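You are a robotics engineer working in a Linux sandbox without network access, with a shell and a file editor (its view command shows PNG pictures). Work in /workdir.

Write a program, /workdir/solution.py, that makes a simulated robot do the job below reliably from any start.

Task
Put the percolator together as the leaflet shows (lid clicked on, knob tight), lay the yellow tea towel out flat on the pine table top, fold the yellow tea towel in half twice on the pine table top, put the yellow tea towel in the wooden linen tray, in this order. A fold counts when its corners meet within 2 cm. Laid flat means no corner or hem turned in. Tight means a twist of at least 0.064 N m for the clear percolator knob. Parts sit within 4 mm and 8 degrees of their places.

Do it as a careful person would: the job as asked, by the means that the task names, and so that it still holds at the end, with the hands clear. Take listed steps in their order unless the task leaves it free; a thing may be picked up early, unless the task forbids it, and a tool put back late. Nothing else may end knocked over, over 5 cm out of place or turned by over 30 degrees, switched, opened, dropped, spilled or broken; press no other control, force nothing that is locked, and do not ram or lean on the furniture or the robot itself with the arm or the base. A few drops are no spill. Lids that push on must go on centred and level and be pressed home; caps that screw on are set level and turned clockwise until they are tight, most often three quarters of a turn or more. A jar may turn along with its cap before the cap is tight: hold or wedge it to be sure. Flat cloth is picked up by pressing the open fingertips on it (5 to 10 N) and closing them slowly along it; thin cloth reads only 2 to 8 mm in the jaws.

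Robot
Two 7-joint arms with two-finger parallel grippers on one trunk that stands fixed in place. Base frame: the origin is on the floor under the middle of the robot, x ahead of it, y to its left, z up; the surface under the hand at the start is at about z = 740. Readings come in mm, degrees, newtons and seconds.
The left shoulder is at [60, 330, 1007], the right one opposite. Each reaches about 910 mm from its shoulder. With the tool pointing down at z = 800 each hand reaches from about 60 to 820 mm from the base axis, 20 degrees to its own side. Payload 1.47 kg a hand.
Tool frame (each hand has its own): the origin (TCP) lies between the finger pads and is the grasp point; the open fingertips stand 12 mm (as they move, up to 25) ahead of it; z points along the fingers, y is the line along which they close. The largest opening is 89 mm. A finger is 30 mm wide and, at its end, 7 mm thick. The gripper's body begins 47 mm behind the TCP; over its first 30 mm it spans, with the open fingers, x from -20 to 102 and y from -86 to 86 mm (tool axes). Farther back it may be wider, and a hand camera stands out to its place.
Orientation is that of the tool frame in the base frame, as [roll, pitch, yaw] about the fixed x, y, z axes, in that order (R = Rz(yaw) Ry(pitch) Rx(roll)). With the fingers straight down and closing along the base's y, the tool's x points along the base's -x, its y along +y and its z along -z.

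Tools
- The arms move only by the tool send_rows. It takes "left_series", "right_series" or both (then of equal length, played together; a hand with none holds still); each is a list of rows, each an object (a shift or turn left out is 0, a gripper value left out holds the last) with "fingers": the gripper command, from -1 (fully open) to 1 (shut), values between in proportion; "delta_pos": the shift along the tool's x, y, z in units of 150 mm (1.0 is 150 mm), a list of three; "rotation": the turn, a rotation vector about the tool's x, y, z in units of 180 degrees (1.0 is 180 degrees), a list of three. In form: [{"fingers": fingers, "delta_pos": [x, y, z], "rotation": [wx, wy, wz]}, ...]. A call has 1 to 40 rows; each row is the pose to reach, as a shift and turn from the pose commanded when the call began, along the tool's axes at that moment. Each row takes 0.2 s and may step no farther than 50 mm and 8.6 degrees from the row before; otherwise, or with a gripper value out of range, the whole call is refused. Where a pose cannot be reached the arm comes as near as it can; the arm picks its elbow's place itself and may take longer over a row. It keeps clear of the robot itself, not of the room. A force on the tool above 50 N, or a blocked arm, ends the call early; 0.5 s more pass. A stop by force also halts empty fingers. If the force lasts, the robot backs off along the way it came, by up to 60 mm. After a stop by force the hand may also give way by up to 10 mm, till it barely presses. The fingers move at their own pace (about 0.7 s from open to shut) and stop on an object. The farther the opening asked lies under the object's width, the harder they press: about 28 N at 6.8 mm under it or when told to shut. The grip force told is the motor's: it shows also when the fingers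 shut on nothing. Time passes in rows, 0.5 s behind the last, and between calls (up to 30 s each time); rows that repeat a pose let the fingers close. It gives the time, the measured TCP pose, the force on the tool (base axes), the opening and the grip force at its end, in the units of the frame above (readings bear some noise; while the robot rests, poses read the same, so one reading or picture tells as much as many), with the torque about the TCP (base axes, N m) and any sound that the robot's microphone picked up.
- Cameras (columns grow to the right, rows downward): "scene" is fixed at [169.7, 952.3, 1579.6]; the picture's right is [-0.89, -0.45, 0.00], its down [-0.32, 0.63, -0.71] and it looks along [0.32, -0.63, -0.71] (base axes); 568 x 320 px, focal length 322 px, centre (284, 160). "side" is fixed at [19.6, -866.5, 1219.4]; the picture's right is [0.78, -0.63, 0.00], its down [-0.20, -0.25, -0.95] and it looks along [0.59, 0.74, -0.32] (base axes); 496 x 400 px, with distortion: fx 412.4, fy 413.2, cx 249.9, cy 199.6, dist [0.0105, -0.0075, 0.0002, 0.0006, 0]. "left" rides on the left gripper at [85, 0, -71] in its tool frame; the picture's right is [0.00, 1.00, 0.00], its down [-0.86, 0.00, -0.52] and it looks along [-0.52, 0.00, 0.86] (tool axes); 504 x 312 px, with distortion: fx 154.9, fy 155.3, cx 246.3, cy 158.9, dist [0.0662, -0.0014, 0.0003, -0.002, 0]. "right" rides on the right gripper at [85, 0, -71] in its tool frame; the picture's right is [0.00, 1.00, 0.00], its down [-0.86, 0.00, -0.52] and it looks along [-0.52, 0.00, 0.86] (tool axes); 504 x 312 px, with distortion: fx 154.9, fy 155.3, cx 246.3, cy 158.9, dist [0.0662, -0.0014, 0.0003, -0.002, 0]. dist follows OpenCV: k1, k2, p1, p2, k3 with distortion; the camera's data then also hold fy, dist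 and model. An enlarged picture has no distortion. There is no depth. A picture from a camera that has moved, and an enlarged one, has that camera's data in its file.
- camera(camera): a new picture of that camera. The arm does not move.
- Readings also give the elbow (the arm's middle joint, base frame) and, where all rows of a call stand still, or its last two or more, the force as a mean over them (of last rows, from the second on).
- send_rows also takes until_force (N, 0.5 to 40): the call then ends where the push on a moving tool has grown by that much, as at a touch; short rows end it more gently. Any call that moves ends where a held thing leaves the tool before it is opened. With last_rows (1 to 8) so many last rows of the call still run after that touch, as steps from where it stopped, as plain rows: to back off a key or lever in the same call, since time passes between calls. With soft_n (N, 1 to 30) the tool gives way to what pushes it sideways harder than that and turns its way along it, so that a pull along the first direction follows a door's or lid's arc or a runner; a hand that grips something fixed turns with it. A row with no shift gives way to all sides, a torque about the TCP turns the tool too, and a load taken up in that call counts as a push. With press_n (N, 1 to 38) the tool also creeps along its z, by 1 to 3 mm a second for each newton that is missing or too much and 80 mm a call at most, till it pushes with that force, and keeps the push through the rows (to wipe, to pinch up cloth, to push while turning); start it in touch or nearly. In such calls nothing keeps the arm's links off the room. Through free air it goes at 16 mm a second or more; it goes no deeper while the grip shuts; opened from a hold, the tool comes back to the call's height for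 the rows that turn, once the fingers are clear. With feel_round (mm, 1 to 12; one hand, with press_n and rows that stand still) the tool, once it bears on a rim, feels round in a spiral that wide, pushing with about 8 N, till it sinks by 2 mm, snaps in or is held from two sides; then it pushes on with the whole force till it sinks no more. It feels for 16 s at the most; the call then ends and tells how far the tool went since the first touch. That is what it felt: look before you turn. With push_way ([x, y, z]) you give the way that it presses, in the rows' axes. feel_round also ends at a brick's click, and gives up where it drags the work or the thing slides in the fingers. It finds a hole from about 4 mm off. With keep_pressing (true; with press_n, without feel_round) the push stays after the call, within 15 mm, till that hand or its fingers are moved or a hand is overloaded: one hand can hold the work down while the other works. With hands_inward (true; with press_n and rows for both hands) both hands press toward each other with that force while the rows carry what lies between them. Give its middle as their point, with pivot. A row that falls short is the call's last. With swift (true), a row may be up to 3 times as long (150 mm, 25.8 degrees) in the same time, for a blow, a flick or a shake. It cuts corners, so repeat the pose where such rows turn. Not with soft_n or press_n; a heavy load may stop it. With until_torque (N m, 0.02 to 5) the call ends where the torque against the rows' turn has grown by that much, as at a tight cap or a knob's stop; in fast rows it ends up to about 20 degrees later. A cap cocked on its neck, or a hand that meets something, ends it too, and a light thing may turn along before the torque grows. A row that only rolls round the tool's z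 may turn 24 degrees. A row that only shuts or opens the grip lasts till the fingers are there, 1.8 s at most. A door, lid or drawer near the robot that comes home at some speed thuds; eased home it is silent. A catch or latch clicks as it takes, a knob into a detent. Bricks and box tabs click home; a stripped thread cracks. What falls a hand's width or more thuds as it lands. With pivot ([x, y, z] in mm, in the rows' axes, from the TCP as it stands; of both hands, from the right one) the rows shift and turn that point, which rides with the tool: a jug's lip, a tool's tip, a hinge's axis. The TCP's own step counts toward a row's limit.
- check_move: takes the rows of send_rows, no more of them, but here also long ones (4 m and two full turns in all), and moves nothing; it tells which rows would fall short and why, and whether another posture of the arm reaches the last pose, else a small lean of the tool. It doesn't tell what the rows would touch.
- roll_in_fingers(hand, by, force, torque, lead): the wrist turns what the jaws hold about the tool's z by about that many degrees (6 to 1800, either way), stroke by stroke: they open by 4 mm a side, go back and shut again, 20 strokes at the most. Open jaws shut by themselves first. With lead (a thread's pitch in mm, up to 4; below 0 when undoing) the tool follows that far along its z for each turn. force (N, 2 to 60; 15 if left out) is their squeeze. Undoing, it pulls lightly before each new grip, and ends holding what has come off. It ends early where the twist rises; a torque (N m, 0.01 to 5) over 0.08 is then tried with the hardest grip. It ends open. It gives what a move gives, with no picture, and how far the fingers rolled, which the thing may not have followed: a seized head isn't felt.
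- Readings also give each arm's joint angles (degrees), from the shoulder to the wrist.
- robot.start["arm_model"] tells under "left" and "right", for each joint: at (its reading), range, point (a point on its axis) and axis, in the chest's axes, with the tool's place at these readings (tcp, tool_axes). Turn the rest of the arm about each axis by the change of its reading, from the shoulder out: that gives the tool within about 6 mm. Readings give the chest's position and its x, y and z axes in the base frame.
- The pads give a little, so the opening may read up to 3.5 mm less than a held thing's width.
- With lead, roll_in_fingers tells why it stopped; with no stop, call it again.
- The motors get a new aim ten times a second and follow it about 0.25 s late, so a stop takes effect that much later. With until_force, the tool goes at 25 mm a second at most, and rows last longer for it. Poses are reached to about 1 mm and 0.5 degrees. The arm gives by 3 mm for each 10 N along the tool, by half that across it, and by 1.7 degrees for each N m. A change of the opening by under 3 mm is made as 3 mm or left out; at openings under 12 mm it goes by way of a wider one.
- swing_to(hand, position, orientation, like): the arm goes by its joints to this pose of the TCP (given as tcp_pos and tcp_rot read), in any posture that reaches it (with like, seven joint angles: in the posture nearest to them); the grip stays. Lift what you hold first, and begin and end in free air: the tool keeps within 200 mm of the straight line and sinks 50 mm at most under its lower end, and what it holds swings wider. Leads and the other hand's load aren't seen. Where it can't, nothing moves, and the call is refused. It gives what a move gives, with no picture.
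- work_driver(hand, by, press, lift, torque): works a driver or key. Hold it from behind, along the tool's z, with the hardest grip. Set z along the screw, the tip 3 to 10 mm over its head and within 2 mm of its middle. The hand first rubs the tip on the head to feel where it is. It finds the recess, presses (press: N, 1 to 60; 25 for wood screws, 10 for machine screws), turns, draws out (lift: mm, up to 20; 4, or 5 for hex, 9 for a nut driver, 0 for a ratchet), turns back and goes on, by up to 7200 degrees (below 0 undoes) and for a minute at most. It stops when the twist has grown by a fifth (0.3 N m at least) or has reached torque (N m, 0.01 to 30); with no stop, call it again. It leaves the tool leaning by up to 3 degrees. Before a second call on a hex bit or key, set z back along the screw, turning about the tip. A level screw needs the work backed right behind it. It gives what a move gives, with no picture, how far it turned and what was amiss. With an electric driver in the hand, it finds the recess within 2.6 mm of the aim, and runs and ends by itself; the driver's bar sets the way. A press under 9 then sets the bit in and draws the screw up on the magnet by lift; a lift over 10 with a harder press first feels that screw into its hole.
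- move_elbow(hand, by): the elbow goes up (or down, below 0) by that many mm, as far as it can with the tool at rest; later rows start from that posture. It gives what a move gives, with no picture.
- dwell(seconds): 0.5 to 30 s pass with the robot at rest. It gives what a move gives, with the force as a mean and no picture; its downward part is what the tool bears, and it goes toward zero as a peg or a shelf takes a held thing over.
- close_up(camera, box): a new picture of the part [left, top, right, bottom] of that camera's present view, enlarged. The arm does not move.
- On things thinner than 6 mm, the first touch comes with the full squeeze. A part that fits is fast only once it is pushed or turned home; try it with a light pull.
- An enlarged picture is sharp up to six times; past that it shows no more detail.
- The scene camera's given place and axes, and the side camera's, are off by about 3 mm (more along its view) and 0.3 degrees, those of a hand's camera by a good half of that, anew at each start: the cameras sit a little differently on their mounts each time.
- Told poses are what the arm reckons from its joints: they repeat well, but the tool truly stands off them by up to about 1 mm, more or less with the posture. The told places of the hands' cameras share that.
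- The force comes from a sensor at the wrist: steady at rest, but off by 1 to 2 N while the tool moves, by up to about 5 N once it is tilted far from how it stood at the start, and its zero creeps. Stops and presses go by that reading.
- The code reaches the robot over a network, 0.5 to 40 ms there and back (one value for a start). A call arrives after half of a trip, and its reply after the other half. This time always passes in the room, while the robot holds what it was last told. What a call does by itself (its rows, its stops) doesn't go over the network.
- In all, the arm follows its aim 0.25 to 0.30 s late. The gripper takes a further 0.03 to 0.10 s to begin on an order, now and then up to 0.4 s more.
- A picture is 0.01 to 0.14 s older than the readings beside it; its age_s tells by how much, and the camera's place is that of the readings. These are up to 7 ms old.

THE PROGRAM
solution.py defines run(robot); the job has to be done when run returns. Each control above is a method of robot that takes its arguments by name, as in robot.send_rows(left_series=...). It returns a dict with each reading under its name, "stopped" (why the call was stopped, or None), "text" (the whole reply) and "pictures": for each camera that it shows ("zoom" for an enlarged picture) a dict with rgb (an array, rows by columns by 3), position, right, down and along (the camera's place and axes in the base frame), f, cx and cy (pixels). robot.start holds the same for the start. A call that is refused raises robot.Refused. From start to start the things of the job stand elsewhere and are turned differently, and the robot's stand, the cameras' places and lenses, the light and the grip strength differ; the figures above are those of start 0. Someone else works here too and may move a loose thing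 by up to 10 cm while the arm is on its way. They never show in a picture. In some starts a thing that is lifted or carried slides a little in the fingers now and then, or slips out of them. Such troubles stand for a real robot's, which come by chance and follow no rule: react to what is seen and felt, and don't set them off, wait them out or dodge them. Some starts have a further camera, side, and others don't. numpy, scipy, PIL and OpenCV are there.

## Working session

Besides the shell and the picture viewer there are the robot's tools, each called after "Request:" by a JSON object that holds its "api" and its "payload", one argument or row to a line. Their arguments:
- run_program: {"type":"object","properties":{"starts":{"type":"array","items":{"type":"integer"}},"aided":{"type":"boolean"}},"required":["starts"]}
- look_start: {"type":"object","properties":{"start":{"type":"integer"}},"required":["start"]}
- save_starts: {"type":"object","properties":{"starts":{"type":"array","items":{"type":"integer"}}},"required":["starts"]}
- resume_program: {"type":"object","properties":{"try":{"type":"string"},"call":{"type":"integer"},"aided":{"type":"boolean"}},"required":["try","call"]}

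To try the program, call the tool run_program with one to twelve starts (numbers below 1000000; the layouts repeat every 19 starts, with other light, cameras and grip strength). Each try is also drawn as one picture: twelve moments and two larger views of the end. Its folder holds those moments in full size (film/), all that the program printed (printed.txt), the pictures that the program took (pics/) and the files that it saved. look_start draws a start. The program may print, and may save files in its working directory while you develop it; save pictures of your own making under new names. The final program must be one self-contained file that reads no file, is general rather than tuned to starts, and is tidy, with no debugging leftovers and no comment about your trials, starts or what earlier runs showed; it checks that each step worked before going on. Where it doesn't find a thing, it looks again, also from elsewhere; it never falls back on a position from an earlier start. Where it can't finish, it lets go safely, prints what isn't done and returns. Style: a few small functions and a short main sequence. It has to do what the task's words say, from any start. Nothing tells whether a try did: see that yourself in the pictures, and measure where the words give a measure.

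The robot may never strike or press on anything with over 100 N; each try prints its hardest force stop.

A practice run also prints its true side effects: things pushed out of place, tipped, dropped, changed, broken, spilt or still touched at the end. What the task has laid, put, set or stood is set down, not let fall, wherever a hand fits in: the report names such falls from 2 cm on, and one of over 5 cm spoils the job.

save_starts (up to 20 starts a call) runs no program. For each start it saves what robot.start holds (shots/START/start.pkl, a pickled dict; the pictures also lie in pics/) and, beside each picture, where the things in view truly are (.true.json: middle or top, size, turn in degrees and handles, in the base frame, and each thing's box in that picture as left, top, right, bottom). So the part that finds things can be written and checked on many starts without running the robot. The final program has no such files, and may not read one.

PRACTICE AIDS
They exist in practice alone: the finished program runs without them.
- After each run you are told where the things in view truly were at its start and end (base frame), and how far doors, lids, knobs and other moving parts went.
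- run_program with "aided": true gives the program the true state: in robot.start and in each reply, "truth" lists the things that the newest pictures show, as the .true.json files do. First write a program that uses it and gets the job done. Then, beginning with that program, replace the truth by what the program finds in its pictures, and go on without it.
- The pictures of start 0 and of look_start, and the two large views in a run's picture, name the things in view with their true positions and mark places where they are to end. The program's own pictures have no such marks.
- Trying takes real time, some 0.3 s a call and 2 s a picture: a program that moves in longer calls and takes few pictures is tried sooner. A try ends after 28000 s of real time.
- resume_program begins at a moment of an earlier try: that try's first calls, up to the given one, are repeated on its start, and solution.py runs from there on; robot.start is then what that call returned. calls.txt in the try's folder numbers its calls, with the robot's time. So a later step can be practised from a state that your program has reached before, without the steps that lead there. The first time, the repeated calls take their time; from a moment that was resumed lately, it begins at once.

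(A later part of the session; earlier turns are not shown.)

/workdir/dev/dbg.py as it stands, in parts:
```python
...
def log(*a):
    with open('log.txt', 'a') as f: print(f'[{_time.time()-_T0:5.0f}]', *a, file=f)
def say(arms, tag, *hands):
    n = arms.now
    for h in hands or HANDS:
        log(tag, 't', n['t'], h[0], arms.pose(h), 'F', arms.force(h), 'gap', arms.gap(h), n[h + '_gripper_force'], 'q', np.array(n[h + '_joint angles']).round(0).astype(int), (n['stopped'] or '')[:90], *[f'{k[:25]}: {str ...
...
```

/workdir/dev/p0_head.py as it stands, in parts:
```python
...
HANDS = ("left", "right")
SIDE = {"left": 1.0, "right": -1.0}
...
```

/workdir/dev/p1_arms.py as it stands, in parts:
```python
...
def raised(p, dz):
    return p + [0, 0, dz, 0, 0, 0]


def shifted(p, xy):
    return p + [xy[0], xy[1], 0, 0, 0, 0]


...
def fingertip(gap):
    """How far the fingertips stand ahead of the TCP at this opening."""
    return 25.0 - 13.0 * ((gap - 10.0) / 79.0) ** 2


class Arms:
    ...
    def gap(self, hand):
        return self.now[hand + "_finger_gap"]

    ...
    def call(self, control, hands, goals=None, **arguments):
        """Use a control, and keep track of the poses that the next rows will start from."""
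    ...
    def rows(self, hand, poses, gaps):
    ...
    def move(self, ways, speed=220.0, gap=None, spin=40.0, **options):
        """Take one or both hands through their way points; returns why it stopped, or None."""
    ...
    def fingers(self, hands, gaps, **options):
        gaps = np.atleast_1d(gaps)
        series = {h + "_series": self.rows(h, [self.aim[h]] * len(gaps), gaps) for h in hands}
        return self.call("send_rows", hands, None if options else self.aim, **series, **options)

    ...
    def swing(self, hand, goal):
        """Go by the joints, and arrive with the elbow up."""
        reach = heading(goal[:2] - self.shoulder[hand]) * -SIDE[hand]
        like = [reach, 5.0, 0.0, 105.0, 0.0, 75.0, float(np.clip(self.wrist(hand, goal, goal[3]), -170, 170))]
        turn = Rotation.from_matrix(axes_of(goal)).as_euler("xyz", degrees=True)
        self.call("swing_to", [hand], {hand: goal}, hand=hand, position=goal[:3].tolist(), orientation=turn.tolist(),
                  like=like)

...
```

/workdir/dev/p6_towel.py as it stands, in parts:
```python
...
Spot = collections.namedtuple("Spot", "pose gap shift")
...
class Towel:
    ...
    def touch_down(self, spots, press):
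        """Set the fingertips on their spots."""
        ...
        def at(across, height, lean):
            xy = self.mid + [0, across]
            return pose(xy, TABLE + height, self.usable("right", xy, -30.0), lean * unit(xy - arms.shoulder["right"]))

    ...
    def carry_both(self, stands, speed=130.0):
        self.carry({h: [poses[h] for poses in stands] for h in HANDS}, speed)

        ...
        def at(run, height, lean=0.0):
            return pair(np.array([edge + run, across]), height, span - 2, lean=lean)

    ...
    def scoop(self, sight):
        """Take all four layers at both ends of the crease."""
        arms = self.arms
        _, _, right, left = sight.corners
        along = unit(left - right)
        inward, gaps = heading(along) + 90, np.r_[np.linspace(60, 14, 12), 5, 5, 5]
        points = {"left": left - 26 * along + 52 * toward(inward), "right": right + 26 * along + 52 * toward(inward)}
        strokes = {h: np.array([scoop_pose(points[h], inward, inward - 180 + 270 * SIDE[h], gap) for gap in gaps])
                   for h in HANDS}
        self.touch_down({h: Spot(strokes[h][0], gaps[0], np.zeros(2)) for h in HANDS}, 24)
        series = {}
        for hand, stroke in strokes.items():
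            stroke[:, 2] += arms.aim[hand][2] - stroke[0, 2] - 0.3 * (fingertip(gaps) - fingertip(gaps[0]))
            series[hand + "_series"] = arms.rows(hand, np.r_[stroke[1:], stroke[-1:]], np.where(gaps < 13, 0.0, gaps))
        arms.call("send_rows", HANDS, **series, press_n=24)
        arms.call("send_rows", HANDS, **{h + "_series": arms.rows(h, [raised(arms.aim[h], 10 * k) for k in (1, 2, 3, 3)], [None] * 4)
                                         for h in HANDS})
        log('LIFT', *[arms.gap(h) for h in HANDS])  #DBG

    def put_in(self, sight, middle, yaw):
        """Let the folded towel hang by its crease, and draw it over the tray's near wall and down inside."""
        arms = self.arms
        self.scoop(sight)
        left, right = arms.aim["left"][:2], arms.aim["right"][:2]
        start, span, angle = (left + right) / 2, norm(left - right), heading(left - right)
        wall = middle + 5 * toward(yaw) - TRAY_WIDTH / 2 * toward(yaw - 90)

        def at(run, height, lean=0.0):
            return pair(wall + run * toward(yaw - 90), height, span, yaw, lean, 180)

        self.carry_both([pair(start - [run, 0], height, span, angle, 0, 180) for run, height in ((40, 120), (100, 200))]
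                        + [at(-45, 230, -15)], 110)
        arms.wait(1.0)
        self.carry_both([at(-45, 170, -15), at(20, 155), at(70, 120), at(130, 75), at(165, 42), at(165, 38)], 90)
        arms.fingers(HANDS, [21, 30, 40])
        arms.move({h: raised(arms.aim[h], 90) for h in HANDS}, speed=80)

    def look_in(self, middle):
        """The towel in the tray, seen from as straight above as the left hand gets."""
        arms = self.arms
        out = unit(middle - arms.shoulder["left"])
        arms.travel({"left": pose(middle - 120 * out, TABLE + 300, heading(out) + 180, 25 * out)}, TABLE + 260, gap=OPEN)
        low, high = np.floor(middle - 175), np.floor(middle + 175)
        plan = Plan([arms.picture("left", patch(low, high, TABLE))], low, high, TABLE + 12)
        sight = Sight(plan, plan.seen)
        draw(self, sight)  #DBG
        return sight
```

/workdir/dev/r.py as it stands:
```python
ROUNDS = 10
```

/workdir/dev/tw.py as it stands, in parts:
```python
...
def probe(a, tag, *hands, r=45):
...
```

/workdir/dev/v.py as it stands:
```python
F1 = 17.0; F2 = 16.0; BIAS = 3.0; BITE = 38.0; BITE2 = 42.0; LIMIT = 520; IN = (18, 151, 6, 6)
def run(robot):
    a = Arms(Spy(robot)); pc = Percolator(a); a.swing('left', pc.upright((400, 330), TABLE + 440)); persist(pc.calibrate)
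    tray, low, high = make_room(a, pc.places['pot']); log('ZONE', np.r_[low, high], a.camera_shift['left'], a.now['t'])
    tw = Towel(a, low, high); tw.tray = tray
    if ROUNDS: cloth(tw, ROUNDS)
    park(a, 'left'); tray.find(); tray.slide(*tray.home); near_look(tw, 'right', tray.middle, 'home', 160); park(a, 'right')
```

```bash
cd /workdir && ./ev.py 078 200 | sed -E 's/\|[0-9]+ (half|folded|smoothed) 0\.[0-9]+//g' | cut -c1-900; grep -n "STOP\|SHORT" runs/078_start15/log.txt | cut -c1-330; tail -70 runs/078_start15/calls.txt | cut -c1-150 | head -40
```

```text
== 0 ZONE [264. -346. 676. 276.] [0 -1 1] 77 |1  0.216 r4.5 |2  0.404 TRAIL 301 0 l2.4 W414/2.4/3.8 |3  0.524 [1.03 -0.27 -0.3] l2.8 r2.4 W411/2.8/2.4 |4  0.898 [1.16 0.71] l2.4 r2.4 W413/2.4/2.4 |5  1.015 [1.16 1.16] <0 [3 -2 3 3] 1 6 7> FOLD1 l2.4 r2.4 half{1,-4 -2,-3}  LEAN 35 35 28  |8  0.255 folded<24>{2,-1,2 -3,-2,4 -6,-18,15} <3 [-1 -3 -3 0] 2 3 4>  smoothed<18>{2,-1,2 -3,-1,4 -3,-7,16} |10  0.259 <3 [-0 -3 0 1] 3 4 5> AWAY LIFT 7.7 7.7 |11  0.251 in<21>{-1,0,2 -2,-3,5 2,-10,18} <3 [1 -9 -2 -1] 3 2 4> DONE 451
== 1 ZONE [216. -342. 604. 268.] [-2. 0 1. ] 98 |1  0.219 r2.9 |2  0.459 TRAIL 414 1 l2.3 W501/2.3/2.9 |3  0.547 [0.94 0.75] l1.6 r2.3 W424/1.6/2.3 |4  0.997 [1.17 1.17] <0 [5 -1 -8 -1] 2 6 7> FOLD1 l2.3 r2.3 half{-2,2 2,2}  LEAN 35 35 32  |7  0.255 folded<13>{-2,3,2 -4,1,2 -12,2,5} <3 [-2 -6 -0 1] 3 4 6>  smoothed<13>{-2,3,2 -3,2,3 -11,4,5} |9  0.259 <3 [0 -6 0 2] 4 5 5> AWAY LIFT 5.2 7.5 |10  0.261 in<17>{8,12,1 8,10,2 6,11,11} <3 [6 -8 0 3] 2 5 7> DONE 434
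== 12 ZONE [214. -390. 642. 200.] [0 -0. 0] 102 |1  0.218 r2.8 |2  0.377 TRAIL 345 -0 l4.3 W457/4.1/2.8 |3  0.529 [0.73 0.72 -0.13] l3.2 r2.8 W411/3.2/2.8 |4  0.748 [0.97] l3.2 r2.4 W343/2.8/2.4 |5  0.96 [1.16 0.9] <0 [12 -0 -22 -7] 5 30 39> l2.0 r2.4 W402/2.0/2.4 |6  1.004 [1.17] <0 [4 -3. 1 -5] 4 10 5> FOLD1 l2.8 r2.4 half{-2,4 0,3}  LEAN 35 35 35  |9  0.261 folded<18>{-2,4,1 -9,-4,2 -15,-3,9} <3 [-0 -7 -4 10] 3 5 5>  smoothed<17>{-2,4,1 -8,-3,1 -14,-1,9} |11  0.263 <3 [2 -9. -1 11] 3 5 5> AWAY LIFT 4.3 12.5 |12  0.268 in<25>{16,19,0 13,13,5 15,8,17} <3 [20. -4 -5 6] 7 12 16> DONE 538
== 14 ZONE [214. -340. 605. 274.] [-0 -1 0] 104 |1  0.21 r3.2 |2  0.4 TRAIL 332 -1 l3.2 W430/3.2/3.2 |3  0.542 [0.94 0.84 0.82] l13.6 r2.4 W363/13.2/2.4 |4  0.984 [1.17] <0 [8. 0 -18 -4] 7 12 9> l2.4 r2.8 W411/2.4/2.4 |5  1.006 [1.14 1.09] <0 [2 -4 1 1] 1 6 8> FOLD1 l2.4 r2.4 half{-2,-12 -2,-1}  LEAN 35 35 32  |8  0.256 folded<16>{4,1,1 -1,5,6 -8,-8,6} <3 [0 -4 -4 0] 3 5 7>  smoothed<10>{4,0,1 -1,5,5 -5,1,5} |10  0.259 <3 [2 -4 -1 0] 3 4 4> AWAY LIFT 6.4 7.2 |11  0.254 in<8>{0,-3,2 0,4,6 -2,0,7} <3 [3 -7. -4. -0] 4 4 6> DONE 477
== 15 ZONE [266. -438. 676. 112] [0 -0 -1] 76 |1  0.231 r2.8 |2  0.499 TRAIL 422 1 l2.8 W500/2.8/2.5 |3  0.576 [1.07 0.64] l2.8 r2.5 W403/2.8/2.5 |4  0.894 [1.17 0.85] <0 [6 -34 -12 -40] 10 14 7> l2.5 r5.2 W414/2.5/2.5 |5  1.014 [1.17 1.12] <0 [4 -4 6 1] 1 4 4> FOLD1 l2.5 r2.5 half{-1,-3 -2,-3}  LEAN 35 35 32  |8  0.259 folded<16>{-1,-2,1 -1,6,3 -7,-7,11} <3 [2 -4 -1 0] 2 5 7>  smoothed<10>{-1,-2,2 -1,6,3 -5,0,9} |10  0.261 <3 [5 -6 -0 2] 2 4 5> AWAY STOP t 415 l [493 60 784. 268 -4 0] F [-0 0. 0] gap 59 0 7 left hand: the arm was blocked arm near the other arm; the commanded STOP t 415 r [487 -108 782 -271 -4 0] F [0 0 -0] gap 60 0 7 left hand: the arm was blocked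 arm near the other arm; the commanded STOP t 417 l [497 67 766 269 -4 -0] F [-0 0. -0] gap 59 0 4 right hand: the arm was blocked forearm on the other arm; the command STOP t 417 r [489 -115 765 -273. -4 0] F [0. 0 1] gap 60 0
== 2 ZONE [214. -492. 644. 86.] [1 -1 -1] 103 |1  0.21 r9.1 |2  0.267 TRAIL 279 0 l2.5 W375/2.5/4.0 |3  0.611 [0.97 0.35 -0.29] l9.1 r2.5 W411/2.9/2.5 |4  1.003 [1.18 1.13] <0 [1 -2. 1 -4] 1 9 6> FOLD1 l5.5 r2.5 half{-2,8 -2,7}  LEAN 35 35 35  |7  0.261 folded<18>{-9,-6,4 -4,7,5 -14,-2,11} <3 [3 -4 -2 4] 3 3 5>  smoothed<16>{-3,8,3 -8,-5,4 -13,1,10} |9  0.262 <3 [3 -0 -1 3] 3 6 8> AWAY LIFT 6.1 7.2 SHORT ['r' [464 -418 934] [330 -450 1080 -70 0 0] 'l' [463 -252 899] [330 450 1080 70 0 0]] ['ow 2: the arm is stretched; short by 34 mm and 0 deg |10  0.263 in<25>{11,22,2 8,11,4 10,11,16} <3 [18 -6 -7 3] 6 8 10> DONE 445
== 3 ZONE [266. -418. 674. 172.] [-1 -0 2] 76 |1  0.207 r0.0 ! not in the hand |2  0.223 r3.7 |3  0.298 [0.09] TRAIL 342 0 l13.1 W467/12.9/3.7 |4  0.522 [1.04] <0 [37 -27. 37 -27. ] 2 141 199> l2.3 r2.8 W413/2.3/2.8 |5  0.979 [1.16 1.14] <0 [3 0 -12 -9] 3 10 10> l2.3 r5.5 W413/2.3/2.3 |6  1.006 [1.17 1.06] <0 [3 -2 -2 3] 3 7 10> FOLD1 l2.3 r2.8 half{-1,-2 -1,-4}  LEAN 35 35 30  |9  0.255 folded<19>{-1,-1,1 -1,8,5 -6,-7,15} <3 [2 -7. -4. -1. ] 3 5 6>  smoothed<17>{-1,-2,1 0,7,5 -4,-1,17} |11  0.257 <3 [5 -6 -1 -1] 3 3 4> AWAY LIFT 4.4 7.1 |12  0.266 in<36>{17,11,1 27,23,5 26,17,19} <3 [12. -13 -4 19] 11 16 22> DONE 487
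== 4 ZONE [266. -414. 670 176. ] [-0 -0 -0] 76 |1  0.202 r2.9 |2  0.425 TRAIL 340 -0 l8.0 W490/2.9/2.9 |3  0.572 [0.88 -0.25] l3.2 r2.9 W419/3.2/2.9 |4  0.891 [1.15 0.68] l2.6 r6.1 W409/2.6/2.9 |5  1.002 [1.16 1.1] <0 [2 -4 -1 -0] 1 7 6> FOLD1 l2.6 r2.6 half{-1,-7 -1,-2}  LEAN 35 35 30  |8  0.258 folded<10>{0,-3,2 -5,5,4 -7,-4,6} <3 [-1 -4 0 3] 2 7 9>  smoothed<10>{0,-3,2 -5,5,4 -5,3,8} |10  0.26 <3 [-0 -5 1 3. ] 3 5 7> AWAY LIFT 5.1 4.8 |11  0.253 in<12>{4,0,1 2,7,5 5,6,9} <3 [4 -9 -5 2] 4 5 7> DONE 463
60:[  620] STOP send_rows t 415.6 l [493.6  60.5 784.  268.1  -4.4   0.3] F [-0.3  0.   0.1] gap 59.2 0.0 q [-96 -45 120 112  49  59  87] stopped in row 7 (left hand): the arm was blocked (arm near the other arm); the commanded 
61:[  620] STOP send_rows t 415.6 r [ 487.9 -108.8  782.6 -271.9   -4.5    0.1] F [ 0.4  0.1 -0.2] gap 60.0 0.0 q [-94 -44 115 118  51  58  84] stopped in row 7 (left hand): the arm was blocked (arm near the other arm); the commanded 
62:[  623] STOP send_rows t 417.1 l [497.1  67.4 766.5 269.2  -4.2  -0.1] F [-0.7  0.  -0.3] gap 59.5 0.0 q [-98 -47 121 112  51  57  86] stopped in row 4 (right hand): the arm was blocked (forearm on the other arm); the command
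63:[  623] STOP send_rows t 417.1 r [ 489.6 -115.3  765.4 -273.    -4.5    0.5] F [0.  0.3 1.1] gap 60.0 0.3 q [-96 -46 117 119  54  56  82] stopped in row 4 (right hand): the arm was blocked (forearm on the other arm); the command
64:[  626] STOP send_rows t 418.1 l [495.4  66.6 767.  269.3  -4.5  -0.3] F [-0.4 -0.2  0.4] gap 51.2 0.3 q [-98 -47 121 112  52  57  86] stopped in row 3 (left hand): the arm was blocked (forearm on the other arm); the commande
65:[  626] STOP send_rows t 418.1 r [ 488.6 -114.8  766.5 -272.8   -4.8    0.6] F [-0.1  0.3  2.5] gap 52.0 0.6 q [-96 -46 117 118  54  56  82] stopped in row 3 (left hand): the arm was blocked (forearm on the other arm); the commande
243 475.2 s send_rows
244 476.4 s send_rows
245 477.1 s send_rows
246 478.3 s send_rows
247 479.9 s send_rows
248 480.6 s swing_to
249 481.8 s send_rows
250 483.0 s send_rows
251 486.5 s send_rows
252 487.3 s swing_to
253 488.7 s send_rows
254 489.4 s swing_to
255 490.2 s swing_to
256 493.8 s send_rows
257 493.8 s camera
258 493.8 s close_up
259 494.0 s camera
260 494.1 s close_up
261 497.7 s send_rows
262 498.5 s swing_to
263 502.1 s send_rows
264 503.2 s send_rows
265 504.4 s send_rows
266 507.0 s send_rows
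267 508.3 s send_rows
268 511.5 s send_rows
269 513.2 s send_rows
270 516.8 s send_rows
271 518.3 s dwell
272 523.9 s send_rows
273 527.4 s send_rows
274 527.4 s camera
275 527.4 s close_up
276 531.3 s send_rows
277 532.1 s swing_to
278 534.2 s send_rows
279 535.0 s send_rows
280 536.2 s send_rows
281 537.7 s send_rows
282 538.5 s swing_to
```

```bash
cd /workdir/dev && python3 - <<'E'
s=open('p6_towel.py').read()
old=s[s.index("        self.touch_down({h: Spot(strokes[h][0], gaps[0]"):s.index("    def put_in(")]
new='''        for hand in HANDS:
            arms.swing(hand, shifted(raised(strokes[hand][0], 260), 50 * SIDE[hand] * along))
        say(arms, 'swung')  #DBG
        self.touch_down({h: Spot(strokes[h][0], gaps[0], np.zeros(2)) for h in HANDS}, 24)
        say(arms, 'down')  #DBG
        for stroke in strokes.values():
            stroke[:, 2] -= 0.3 * fingertip(gaps)
        for first, last in ((0, 4), (4, 8), (8, 15)):
            steps = np.minimum(np.arange(first, last) + 1, len(gaps) - 1)
            arms.call("send_rows", HANDS, press_n=24, **{
                h + "_series": arms.rows(h, raised(stroke[steps], arms.aim[h][2] - stroke[first, 2]),
                                         np.where(gaps < 13, 0.0, gaps)[first:last]) for h, stroke in strokes.items()})
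            probe(arms, 's%d' % last, 'left', r=36)  #DBG
        arms.call("send_rows", HANDS, **{h + "_series": arms.rows(h, [raised(arms.aim[h], 10 * k) for k in (1, 2, 3, 3)], [None] * 4)
                                         for h in HANDS})
        log('LIFT', *[arms.gap(h) for h in HANDS])  #DBG
        probe(arms, 'lift', *HANDS, r=36)  #DBG

'''
s=s.replace(old,new)
old=s[s.index("        self.carry_both([at(-45, 170, -15)"):s.index("    def look_in(")]
new='''        probe(arms, 'hang', 'left', r=50)  #DBG
        self.carry_both([at(-45, 175, -15), at(20, 162), at(70, 120), at(130, 75), at(165, 42), at(165, 38)], 90)
        probe(arms, 'laid', 'left', r=50)  #DBG
        arms.fingers(HANDS, [21, 30, 40])
        arms.move({h: [raised(arms.aim[h], 55), shifted(raised(arms.aim[h], 110), (0, 70 * SIDE[h]))] for h in HANDS}, speed=80)

'''
s=s.replace(old,new)
open('p6_towel.py','w').write(s)
E
cd .. && ./mk.sh p5_percolator.py p6_towel.py p7_room.py tw.py e21.py v.py r.py
```

```text
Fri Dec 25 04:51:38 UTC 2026
```

Request:
{"api": "run_program", "payload": {
  "starts": [1,2,3,5,6,7,8,9,10,11,15,16],
  "aided": true
}}

```text
start 1: the program ran to its end; ended at 741 s after 401 calls; force stops 0; side effects: none; picture: runs/081_start1/film.png
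truly, at the start (base frame, mm): percolator pot middle [595.0, 433.0, 802.0], turned -15.0 degrees; pump stem middle [396.0, 311.0, 808.0], turned -94.0 degrees; grounds basket middle [398.0, 404.0, 764.0], turned -94.0 degrees; spreader plate middle [287.0, 333.0, 750.0], turned -94.0 degrees; percolator lid middle [298.0, 458.0, 756.0], turned -94.0 degrees; clear percolator knob middle [407.0, 493.0, 758.0], turned -94.0 degrees; yellow tea towel middle [445.0, 68.0, 768.0], its own corners [[354.0, 23.0, 741.0], [444.0, 116.0, 741.0], [386.0, 158.0, 741.0], [504.0, -56.0, 741.0]], 21% lying open; linen box top [448.0, -256.0, 746.0], turned -82.0 degrees; percolator leaflet middle [660.0, 111.0, 873.0], turned -95.0 degrees; draining tray middle [343.0, 405.0, 746.0], turned -94.0 degrees; wooden linen tray middle [448.0, -256.0, 762.0], turned -82.0 degrees
truly, at the end (base frame, mm): percolator pot middle [595.0, 433.0, 802.0], turned -15.0 degrees; pump stem middle [396.0, 311.0, 808.0], turned -94.0 degrees; grounds basket middle [398.0, 404.0, 764.0], turned -94.0 degrees; spreader plate middle [287.0, 333.0, 750.0], turned -94.0 degrees; percolator lid middle [298.0, 458.0, 756.0], turned -94.0 degrees; clear percolator knob middle [407.0, 493.0, 758.0], turned -94.0 degrees; yellow tea towel middle [444.0, -265.0, 750.0], its own corners [[529.0, -163.0, 749.0], [527.0, -163.0, 753.0], [529.0, -164.0, 757.0], [521.0, -165.0, 747.0]], 26% lying open; pine table top top [620.0, 98.0, 740.0], turned 90.0 degrees; linen box top [459.0, -260.0, 746.0], turned -83.0 degrees; draining tray middle [343.0, 405.0, 746.0], turned -94.0 degrees; ginger tin middle [385.0, -635.0, 778.0], turned -95.0 degrees; nutmeg tin middle [465.0, -635.0, 778.0], turned -84.0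 degrees; wooden linen tray middle [459.0, -260.0, 762.0], turned -83.0 degrees; moving label middle [605.0, -615.0, 815.0], turned -90.0 degrees; paprika tin middle [390.0, -730.0, 778.0], turned -86.0 degrees; oregano tin middle [470.0, -730.0, 778.0], turned -93.0 degrees

start 2: the program ran to its end; ended at 569 s after 309 calls; force stops 0; side effects: none; picture: runs/081_start2/film.png
truly, at the start (base frame, mm): percolator pot middle [570.0, 303.0, 802.0], turned 85.0 degrees; pump stem middle [438.0, 140.0, 808.0], turned -85.0 degrees; grounds basket middle [427.0, 232.0, 764.0], turned -85.0 degrees; spreader plate middle [327.0, 146.0, 750.0], turned -85.0 degrees; percolator lid middle [321.0, 271.0, 756.0], turned -85.0 degrees; clear percolator knob middle [423.0, 321.0, 758.0], turned -85.0 degrees; yellow tea towel middle [436.0, -98.0, 770.0], its own corners [[349.0, -153.0, 741.0], [428.0, -42.0, 741.0], [373.0, -4.0, 741.0], [545.0, -186.0, 781.0]], 19% lying open; pine table top top [620.0, -52.0, 740.0], turned 90.0 degrees; linen box top [427.0, -305.0, 746.0], turned -66.0 degrees; draining tray middle [373.0, 225.0, 746.0], turned -85.0 degrees; wooden linen tray middle [427.0, -305.0, 762.0], turned -66.0 degrees
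truly, at the end (base frame, mm): percolator pot middle [570.0, 303.0, 802.0], turned 85.0 degrees; pump stem middle [437.0, 141.0, 808.0], turned -86.0 degrees; grounds basket middle [427.0, 233.0, 764.0], turned -86.0 degrees; spreader plate middle [326.0, 147.0, 750.0], turned -86.0 degrees; percolator lid middle [321.0, 272.0, 756.0], turned -86.0 degrees; clear percolator knob middle [423.0, 322.0, 758.0], turned -86.0 degrees; yellow tea towel middle [434.0, -306.0, 749.0], its own corners [[493.0, -190.0, 756.0], [498.0, -190.0, 749.0], [498.0, -192.0, 747.0], [485.0, -194.0, 763.0]], 27% lying open; pine table top top [620.0, -52.0, 740.0], turned 90.0 degrees; linen box top [431.0, -309.0, 746.0], turned -67.0 degrees; wooden linen tray middle [431.0, -309.0, 762.0], turned -67.0 degrees; draining tray middle [373.0, 226.0, 746.0], turned -86.0 degrees; nylon bearing ring middle [555.0, 605.0, 744.0], turned -90.0 degrees; swivel spout middle [650.0, 505.0, 792.0], turned -90.0 degrees

start 3: the program ran to its end; ended at 582 s after 321 calls; force stops 0; side effects: none; picture: runs/081_start3/film.png
truly, at the start (base frame, mm): percolator pot middle [641.0, 378.0, 802.0], turned 130.0 degrees; pump stem middle [479.0, 236.0, 808.0], turned -80.0 degrees; grounds basket middle [460.0, 328.0, 764.0], turned -80.0 degrees; spreader plate middle [368.0, 232.0, 750.0], turned -80.0 degrees; percolator lid middle [350.0, 356.0, 756.0], turned -80.0 degrees; clear percolator knob middle [448.0, 416.0, 758.0], turned -80.0 degrees; yellow tea towel middle [508.0, -11.0, 766.0], its own corners [[423.0, -80.0, 741.0], [499.0, 39.0, 741.0], [454.0, 68.0, 761.0], [606.0, -95.0, 741.0]], 20% lying open; pine table top top [670.0, -2.0, 740.0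], turned 90.0 degrees; linen box top [453.0, -307.0, 746.0], turned -97.0 degrees; draining tray middle [406.0, 315.0, 746.0], turned -80.0 degrees
truly, at the end (base frame, mm): percolator pot middle [641.0, 378.0, 802.0], turned 130.0 degrees; pump stem middle [479.0, 236.0, 808.0], turned -80.0 degrees; grounds basket middle [460.0, 328.0, 764.0], turned -80.0 degrees; spreader plate middle [368.0, 232.0, 750.0], turned -80.0 degrees; percolator lid middle [350.0, 356.0, 756.0], turned -80.0 degrees; clear percolator knob middle [448.0, 416.0, 758.0], turned -80.0 degrees; yellow tea towel middle [450.0, -313.0, 750.0], its own corners [[558.0, -243.0, 767.0], [556.0, -242.0, 747.0], [560.0, -243.0, 749.0], [557.0, -240.0, 751.0]], 26% lying open; pine table top top [670.0, -2.0, 740.0], turned 90.0 degrees; linen box top [452.0, -308.0, 746.0], turned -96.0 degrees; draining tray middle [406.0, 315.0, 746.0], turned -80.0 degrees; wooden linen tray middle [452.0, -308.0, 762.0], turned -96.0 degrees; ginger tin middle [435.0, -735.0, 778.0], turned -95.0 degrees

start 5: the program ran to its end; ended at 511 s after 287 calls; force stops 0; side effects: none; picture: runs/081_start5/film.png
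truly, at the start (base frame, mm): percolator pot middle [557.0, 432.0, 802.0], turned 156.0 degrees; pump stem middle [402.0, 332.0, 808.0], turned -88.0 degrees; grounds basket middle [396.0, 425.0, 764.0], turned -88.0 degrees; spreader plate middle [291.0, 343.0, 750.0], turned -88.0 degrees; percolator lid middle [291.0, 468.0, 756.0], turned -88.0 degrees; clear percolator knob middle [395.0, 514.0, 758.0], turned -88.0 degrees; yellow tea towel middle [452.0, 87.0, 769.0], its own corners [[370.0, 15.0, 741.0], [440.0, 128.0, 741.0], [395.0, 168.0, 741.0], [536.0, 1.0, 741.0]], 19% lying open; pine table top top [620.0, 98.0, 740.0], turned 90.0 degrees; linen box top [436.0, -236.0, 746.0], turned -94.0 degrees; percolator leaflet middle [714.0, 105.0, 873.0], turned -89.0 degrees; draining tray middle [341.0, 420.0, 746.0], turned -88.0 degrees; wooden linen tray middle [436.0, -236.0, 762.0], turned -94.0 degrees; swivel spout middle [650.0, 655.0, 792.0], turned -90.0 degrees
truly, at the end (base frame, mm): percolator pot middle [557.0, 432.0, 802.0], turned 156.0 degrees; pump stem middle [402.0, 332.0, 808.0], turned -88.0 degrees; grounds basket middle [396.0, 425.0, 764.0], turned -88.0 degrees; spreader plate middle [291.0, 343.0, 750.0], turned -88.0 degrees; percolator lid middle [291.0, 468.0, 756.0], turned -88.0 degrees; clear percolator knob middle [395.0, 514.0, 758.0], turned -88.0 degrees; yellow tea towel middle [443.0, -254.0, 749.0], its own corners [[557.0, -190.0, 751.0], [558.0, -190.0, 749.0], [560.0, -190.0, 747.0], [549.0, -190.0, 764.0]], 26% lying open; pine table top top [620.0, 98.0, 740.0], turned 90.0 degrees; linen box top [443.0, -236.0, 746.0], turned -96.0 degrees; draining tray middle [341.0, 420.0, 746.0], turned -88.0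 degrees; ginger tin middle [385.0, -635.0, 778.0], turned -95.0 degrees; nutmeg tin middle [465.0, -635.0, 778.0], turned -84.0 degrees; wooden linen tray middle [443.0, -236.0, 762.0], turned -96.0 degrees; moving label middle [605.0, -615.0, 815.0], turned -90.0 degrees; paprika tin middle [390.0, -730.0, 778.0], turned -86.0 degrees; oregano tin middle [470.0, -730.0, 778.0], turned -93.0 degrees

start 6: the program ran to its end; ended at 524 s after 287 calls; force stops 0; side effects: none; picture: runs/081_start6/film.png
truly, at the start (base frame, mm): percolator pot middle [581.0, 331.0, 802.0], turned 137.0 degrees; pump stem middle [401.0, 176.0, 808.0], turned -89.0 degrees; grounds basket middle [397.0, 269.0, 764.0], turned -89.0 degrees; spreader plate middle [291.0, 190.0, 750.0], turned -89.0 degrees; percolator lid middle [294.0, 315.0, 756.0], turned -89.0 degrees; clear percolator knob middle [400.0, 358.0, 758.0], turned -89.0 degrees; yellow tea towel middle [452.0, -98.0, 767.0], its own corners [[369.0, -162.0, 741.0], [423.0, -44.0, 741.0], [389.0, -29.0, 741.0], [539.0, -188.0, 741.0]], 20% lying open; pine table top top [620.0, -52.0, 740.0], turned 90.0 degrees; linen box top [396.0, -347.0, 746.0], turned -86.0 degrees; draining tray middle [343.0, 265.0, 746.0], turned -89.0 degrees; percolator leaflet middle [687.0, -55.0, 873.0], turned -92.0 degrees; wooden linen tray middle [396.0, -347.0, 762.0], turned -86.0 degrees
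truly, at the end (base frame, mm): percolator pot middle [581.0, 331.0, 802.0], turned 137.0 degrees; pump stem middle [401.0, 176.0, 808.0], turned -89.0 degrees; grounds basket middle [397.0, 269.0, 764.0], turned -89.0 degrees; spreader plate middle [291.0, 190.0, 750.0], turned -89.0 degrees; percolator lid middle [294.0, 315.0, 756.0], turned -89.0 degrees; clear percolator knob middle [400.0, 358.0, 758.0], turned -89.0 degrees; yellow tea towel middle [394.0, -360.0, 750.0], its own corners [[495.0, -276.0, 756.0], [494.0, -279.0, 747.0], [487.0, -267.0, 747.0], [483.0, -276.0, 755.0]], 26% lying open; pine table top top [620.0, -52.0, 740.0], turned 90.0 degrees; linen box top [400.0, -348.0, 746.0], turned -89.0 degrees; wooden linen tray middle [400.0, -348.0, 762.0], turned -89.0 degrees; draining tray middle [343.0, 265.0, 746.0], turned -89.0 degrees; swivel spout middle [650.0, 505.0, 792.0], turned -90.0 degrees; nylon bearing ring middle [555.0, 605.0, 744.0], turned -90.0 degrees

start 7: the program ran to its end; ended at 531 s after 287 calls; force stops 0; side effects: none; picture: runs/081_start7/film.png
truly, at the start (base frame, mm): percolator pot middle [583.0, 284.0, 802.0], turned 156.0 degrees; pump stem middle [394.0, 192.0, 808.0], turned -94.0 degrees; grounds basket middle [398.0, 285.0, 764.0], turned -94.0 degrees; spreader plate middle [286.0, 215.0, 750.0], turned -94.0 degrees; percolator lid middle [299.0, 340.0, 756.0], turned -94.0 degrees; clear percolator knob middle [408.0, 374.0, 758.0], turned -94.0 degrees; yellow tea towel middle [450.0, -7.0, 768.0], its own corners [[366.0, -70.0, 741.0], [448.0, 29.0, 741.0], [396.0, 70.0, 741.0], [527.0, -123.0, 741.0]], 20% lying open; pine table top top [620.0, -2.0, 740.0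], turned 90.0 degrees; linen box top [399.0, -338.0, 746.0], turned -98.0 degrees; draining tray middle [343.0, 286.0, 746.0], turned -94.0 degrees; percolator leaflet middle [697.0, -21.0, 873.0], turned -93.0 degrees; wooden linen tray middle [399.0, -338.0, 762.0], turned -98.0 degrees
truly, at the end (base frame, mm): percolator pot middle [583.0, 284.0, 802.0], turned 156.0 degrees; pump stem middle [394.0, 192.0, 808.0], turned -94.0 degrees; grounds basket middle [398.0, 285.0, 764.0], turned -94.0 degrees; spreader plate middle [286.0, 215.0, 750.0], turned -94.0 degrees; percolator lid middle [299.0, 340.0, 756.0], turned -94.0 degrees; clear percolator knob middle [408.0, 374.0, 758.0], turned -94.0 degrees; yellow tea towel middle [408.0, -345.0, 750.0], its own corners [[530.0, -285.0, 750.0], [522.0, -285.0, 748.0], [521.0, -284.0, 747.0], [524.0, -282.0, 751.0]], 26% lying open; pine table top top [620.0, -2.0, 740.0], turned 90.0 degrees; linen box top [406.0, -339.0, 746.0], turned -98.0 degrees; wooden linen tray middle [406.0, -339.0, 762.0], turned -98.0 degrees; draining tray middle [343.0, 286.0, 746.0], turned -94.0 degrees; ginger tin middle [385.0, -735.0, 778.0], turned -95.0 degrees; nutmeg tin middle [465.0, -735.0, 778.0], turned -84.0 degrees; swivel spout middle [650.0, 555.0, 792.0], turned -90.0 degrees

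start 8: the program ran to its end; ended at 705 s after 367 calls; force stops 0; side effects: none; picture: runs/081_start8/film.png
truly, at the start (base frame, mm): percolator pot middle [560.0, 366.0, 802.0], turned 5.0 degrees; pump stem middle [394.0, 219.0, 808.0], turned -92.0 degrees; grounds basket middle [395.0, 312.0, 764.0], turned -92.0 degrees; spreader plate middle [285.0, 238.0, 750.0], turned -92.0 degrees; percolator lid middle [294.0, 363.0, 756.0], turned -92.0 degrees; clear percolator knob middle [402.0, 401.0, 758.0], turned -92.0 degrees; yellow tea towel middle [485.0, 4.0, 765.0], its own corners [[389.0, -63.0, 741.0], [478.0, 45.0, 741.0], [429.0, 83.0, 741.0], [545.0, -134.0, 741.0]], 23% lying open; pine table top top [620.0, -2.0, 740.0], turned 90.0 degrees; linen box top [447.0, -363.0, 746.0], turned -91.0 degrees; draining tray middle [340.0, 311.0, 746.0], turned -92.0 degrees; percolator leaflet middle [690.0, -3.0, 873.0], turned -86.0 degrees; wooden linen tray middle [447.0, -363.0, 762.0], turned -91.0 degrees
truly, at the end (base frame, mm): percolator pot middle [560.0, 366.0, 802.0], turned 5.0 degrees; pump stem middle [394.0, 219.0, 808.0], turned -92.0 degrees; grounds basket middle [395.0, 312.0, 764.0], turned -92.0 degrees; spreader plate middle [285.0, 238.0, 750.0], turned -92.0 degrees; percolator lid middle [294.0, 363.0, 756.0], turned -92.0 degrees; clear percolator knob middle [402.0, 401.0, 758.0], turned -92.0 degrees; yellow tea towel middle [450.0, -367.0, 749.0], its own corners [[540.0, -274.0, 755.0], [541.0, -273.0, 749.0], [542.0, -275.0, 747.0], [538.0, -276.0, 765.0]], 26% lying open; pine table top top [620.0, -2.0, 740.0], turned 90.0 degrees; linen box top [451.0, -364.0, 746.0], turned -91.0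 degrees; wooden linen tray middle [451.0, -364.0, 762.0], turned -91.0 degrees; draining tray middle [340.0, 311.0, 746.0], turned -92.0 degrees; ginger tin middle [385.0, -735.0, 778.0], turned -95.0 degrees; nutmeg tin middle [465.0, -735.0, 778.0], turned -84.0 degrees; swivel spout middle [650.0, 555.0, 792.0], turned -90.0 degrees

start 9: the program ran to its end; ended at 587 s after 323 calls; force stops 0; side effects: none; picture: runs/081_start9/film.png
truly, at the start (base frame, mm): percolator pot middle [585.0, 344.0, 802.0], turned 6.0 degrees; pump stem middle [401.0, 196.0, 808.0], turned -99.0 degrees; grounds basket middle [413.0, 288.0, 764.0], turned -99.0 degrees; spreader plate middle [295.0, 229.0, 750.0], turned -99.0 degrees; percolator lid middle [319.0, 351.0, 756.0], turned -99.0 degrees; clear percolator knob middle [430.0, 376.0, 758.0], turned -99.0 degrees; yellow tea towel middle [461.0, 15.0, 769.0], its own corners [[373.0, -44.0, 741.0], [462.0, 75.0, 741.0], [404.0, 115.0, 743.0], [535.0, -88.0, 741.0]], 20% lying open; pine table top top [620.0, -2.0, 740.0], turned 90.0 degrees; linen box top [409.0, -358.0, 746.0], turned -88.0 degrees; draining tray middle [358.0, 294.0, 746.0], turned -99.0 degrees; percolator leaflet middle [676.0, 32.0, 873.0], turned -93.0 degrees; swivel spout middle [650.0, 555.0, 792.0], turned -90.0 degrees; spout rest middle [653.0, 555.0, 763.0], turned -90.0 degrees; wooden linen tray middle [409.0, -358.0, 762.0], turned -88.0 degrees
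truly, at the end (base frame, mm): percolator pot middle [585.0, 344.0, 802.0], turned 6.0 degrees; pump stem middle [401.0, 196.0, 808.0], turned -99.0 degrees; grounds basket middle [413.0, 288.0, 764.0], turned -99.0 degrees; spreader plate middle [295.0, 229.0, 750.0], turned -99.0 degrees; percolator lid middle [319.0, 351.0, 756.0], turned -99.0 degrees; clear percolator knob middle [430.0, 376.0, 758.0], turned -99.0 degrees; yellow tea towel middle [409.0, -371.0, 750.0], its own corners [[512.0, -293.0, 763.0], [508.0, -288.0, 747.0], [513.0, -289.0, 748.0], [509.0, -291.0, 753.0]], 26% lying open; pine table top top [620.0, -2.0, 740.0], turned 90.0 degrees; linen box top [412.0, -359.0, 746.0], turned -90.0 degrees; wooden linen tray middle [412.0, -359.0, 762.0], turned -90.0 degrees; draining tray middle [358.0, 294.0, 746.0], turned -99.0 degrees; ginger tin middle [385.0, -735.0, 778.0], turned -95.0 degrees; nutmeg tin middle [465.0, -735.0, 778.0], turned -84.0 degrees; swivel spout middle [650.0, 555.0, 792.0], turned -90.0 degrees

start 10: the program ran to its end; ended at 564 s after 285 calls; force stops 0; side effects: none; picture: runs/081_start10/film.png
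truly, at the start (base frame, mm): percolator pot middle [586.0, 320.0, 802.0], turned -130.0 degrees; pump stem middle [397.0, 204.0, 808.0], turned -96.0 degrees; grounds basket middle [404.0, 297.0, 764.0], turned -96.0 degrees; spreader plate middle [289.0, 231.0, 750.0], turned -96.0 degrees; percolator lid middle [307.0, 355.0, 756.0], turned -96.0 degrees; clear percolator knob middle [417.0, 385.0, 758.0], turned -96.0 degrees; yellow tea towel middle [428.0, -73.0, 770.0], its own corners [[344.0, -139.0, 741.0], [419.0, -15.0, 741.0], [374.0, 5.0, 741.0], [510.0, -164.0, 741.0]], 19% lying open; pine table top top [620.0, -2.0, 740.0], turned 90.0 degrees; linen box top [379.0, -332.0, 746.0], turned -85.0 degrees; draining tray middle [349.0, 300.0, 746.0], turned -96.0 degrees; wooden linen tray middle [379.0, -332.0, 762.0], turned -85.0 degrees; percolator leaflet middle [700.0, -25.0, 873.0], turned -92.0 degrees
truly, at the end (base frame, mm): percolator pot middle [586.0, 320.0, 802.0], turned -130.0 degrees; pump stem middle [397.0, 204.0, 808.0], turned -96.0 degrees; grounds basket middle [404.0, 297.0, 764.0], turned -96.0 degrees; spreader plate middle [289.0, 231.0, 750.0], turned -96.0 degrees; percolator lid middle [307.0, 355.0, 756.0], turned -96.0 degrees; clear percolator knob middle [417.0, 385.0, 758.0], turned -96.0 degrees; yellow tea towel middle [436.0, -87.0, 743.0], its own corners [[604.0, 103.0, 741.0], [571.0, -246.0, 759.0], [275.0, -225.0, 744.0], [287.0, 92.0, 763.0]], 75% lying open; pine table top top [620.0, -2.0, 740.0], turned 90.0 degrees; linen box top [386.0, -334.0, 746.0], turned -86.0 degrees; wooden linen tray middle [386.0, -334.0, 762.0], turned -86.0 degrees; draining tray middle [349.0, 300.0, 746.0], turned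 -96.0 degrees; ginger tin middle [385.0, -735.0, 778.0], turned -95.0 degrees; nutmeg tin middle [465.0, -735.0, 778.0], turned -84.0 degrees; swivel spout middle [650.0, 555.0, 792.0], turned -90.0 degrees

start 11: the program ran to its end; ended at 582 s after 287 calls; force stops 0; side effects: none; picture: runs/081_start11/film.png
truly, at the start (base frame, mm): percolator pot middle [592.0, 484.0, 802.0], turned 75.0 degrees; pump stem middle [421.0, 294.0, 808.0], turned -96.0 degrees; grounds basket middle [428.0, 387.0, 764.0], turned -96.0 degrees; spreader plate middle [313.0, 320.0, 750.0], turned -96.0 degrees; percolator lid middle [330.0, 444.0, 756.0], turned -96.0 degrees; clear percolator knob middle [440.0, 475.0, 758.0], turned -96.0 degrees; yellow tea towel middle [403.0, 50.0, 766.0], its own corners [[327.0, -33.0, 741.0], [378.0, 94.0, 741.0], [346.0, 115.0, 741.0], [518.0, -13.0, 743.0]], 20% lying open; pine table top top [620.0, 98.0, 740.0], turned 90.0 degrees; linen box top [406.0, -227.0, 746.0], turned -90.0 degrees; wooden linen tray middle [406.0, -227.0, 762.0], turned -90.0 degrees; percolator leaflet middle [713.0, 83.0, 873.0], turned -91.0 degrees; draining tray middle [373.0, 390.0, 746.0], turned -96.0 degrees
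truly, at the end (base frame, mm): percolator pot middle [592.0, 484.0, 802.0], turned 75.0 degrees; pump stem middle [421.0, 294.0, 808.0], turned -96.0 degrees; grounds basket middle [428.0, 387.0, 764.0], turned -96.0 degrees; spreader plate middle [313.0, 320.0, 750.0], turned -96.0 degrees; percolator lid middle [330.0, 444.0, 756.0], turned -96.0 degrees; clear percolator knob middle [440.0, 475.0, 758.0], turned -96.0 degrees; yellow tea towel middle [465.0, 19.0, 745.0], its own corners [[557.0, -132.0, 757.0], [601.0, 167.0, 759.0], [340.0, 238.0, 741.0], [288.0, -109.0, 756.0]], 66% lying open; pine table top top [620.0, 98.0, 740.0], turned 90.0 degrees; linen box top [412.0, -226.0, 746.0], turned -91.0 degrees; draining tray middle [373.0, 390.0, 746.0], turned -96.0 degrees; ginger tin middle [385.0, -635.0, 778.0], turned -95.0 degrees; nutmeg tin middle [465.0, -635.0, 778.0], turned -84.0 degrees; wooden linen tray middle [412.0, -226.0, 762.0], turned -91.0 degrees; moving label middle [605.0, -615.0, 815.0], turned -90.0 degrees; paprika tin middle [390.0, -730.0, 778.0], turned -86.0 degrees; oregano tin middle [470.0, -730.0, 778.0], turned -93.0 degrees

start 15: the program ran to its end; ended at 459 s after 252 calls; force stops 0; side effects: none; picture: runs/081_start15/film.png
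truly, at the start (base frame, mm): percolator pot middle [606.0, 266.0, 802.0], turned 86.0 degrees; pump stem middle [476.0, 191.0, 808.0], turned -81.0 degrees; grounds basket middle [458.0, 283.0, 764.0], turned -81.0 degrees; spreader plate middle [365.0, 188.0, 750.0], turned -81.0 degrees; percolator lid middle [349.0, 312.0, 756.0], turned -81.0 degrees; clear percolator knob middle [447.0, 371.0, 758.0], turned -81.0 degrees; yellow tea towel middle [463.0, -31.0, 768.0], its own corners [[381.0, -100.0, 741.0], [449.0, 25.0, 741.0], [402.0, 39.0, 741.0], [544.0, -154.0, 741.0]], 23% lying open; pine table top top [670.0, -2.0, 740.0], turned 90.0 degrees; linen box top [463.0, -290.0, 746.0], turned -79.0 degrees; draining tray middle [405.0, 271.0, 746.0], turned -81.0 degrees; wooden linen tray middle [463.0, -290.0, 762.0], turned -79.0 degrees
truly, at the end (base frame, mm): percolator pot middle [606.0, 266.0, 802.0], turned 86.0 degrees; pump stem middle [476.0, 191.0, 808.0], turned -81.0 degrees; grounds basket middle [458.0, 283.0, 764.0], turned -81.0 degrees; spreader plate middle [365.0, 188.0, 750.0], turned -81.0 degrees; percolator lid middle [349.0, 312.0, 756.0], turned -81.0 degrees; clear percolator knob middle [447.0, 371.0, 758.0], turned -81.0 degrees; yellow tea towel middle [454.0, -298.0, 749.0], its own corners [[531.0, -193.0, 761.0], [527.0, -193.0, 747.0], [533.0, -191.0, 748.0], [528.0, -191.0, 750.0]], 26% lying open; pine table top top [670.0, -2.0, 740.0], turned 90.0 degrees; linen box top [464.0, -291.0, 746.0], turned -79.0 degrees; wooden linen tray middle [464.0, -291.0, 762.0], turned -79.0 degrees; draining tray middle [405.0, 271.0, 746.0], turned -81.0 degrees; ginger tin middle [435.0, -735.0, 778.0], turned -95.0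 degrees

start 16: the program ran to its end; ended at 606 s after 293 calls; force stops 0; side effects: none; picture: runs/081_start16/film.png
truly, at the start (base frame, mm): percolator pot middle [595.0, 311.0, 802.0], turned -80.0 degrees; pump stem middle [407.0, 248.0, 808.0], turned -87.0 degrees; grounds basket middle [400.0, 340.0, 764.0], turned -87.0 degrees; spreader plate middle [297.0, 257.0, 750.0], turned -87.0 degrees; percolator lid middle [295.0, 382.0, 756.0], turned -87.0 degrees; clear percolator knob middle [398.0, 429.0, 758.0], turned -87.0 degrees; yellow tea towel middle [385.0, -25.0, 768.0], its own corners [[306.0, -89.0, 741.0], [376.0, 28.0, 741.0], [331.0, 61.0, 741.0], [475.0, -124.0, 741.0]], 21% lying open; pine table top top [620.0, -2.0, 740.0], turned 90.0 degrees; linen box top [416.0, -283.0, 746.0], turned -116.0 degrees; draining tray middle [345.0, 335.0, 746.0], turned -87.0 degrees; wooden linen tray middle [416.0, -283.0, 762.0], turned -116.0 degrees; percolator leaflet middle [720.0, -2.0, 873.0], turned -90.0 degrees
truly, at the end (base frame, mm): percolator pot middle [595.0, 311.0, 802.0], turned -80.0 degrees; pump stem middle [407.0, 248.0, 808.0], turned -87.0 degrees; grounds basket middle [400.0, 340.0, 764.0], turned -87.0 degrees; spreader plate middle [297.0, 257.0, 750.0], turned -87.0 degrees; percolator lid middle [295.0, 382.0, 756.0], turned -87.0 degrees; clear percolator knob middle [398.0, 429.0, 758.0], turned -87.0 degrees; yellow tea towel middle [501.0, -95.0, 749.0], its own corners [[357.0, -118.0, 772.0], [536.0, 126.0, 754.0], [335.0, -70.0, 741.0], [618.0, -253.0, 741.0]], 37% lying open; pine table top top [620.0, -2.0, 740.0], turned 90.0 degrees; linen box top [422.0, -283.0,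 746.0], turned -116.0 degrees; draining tray middle [345.0, 335.0, 746.0], turned -87.0 degrees; wooden linen tray middle [422.0, -283.0, 762.0], turned -116.0 degrees; ginger tin middle [385.0, -735.0, 778.0], turned -95.0 degrees; nutmeg tin middle [465.0, -735.0, 778.0], turned -84.0 degrees; swivel spout middle [650.0, 555.0, 792.0], turned -90.0 degrees
```

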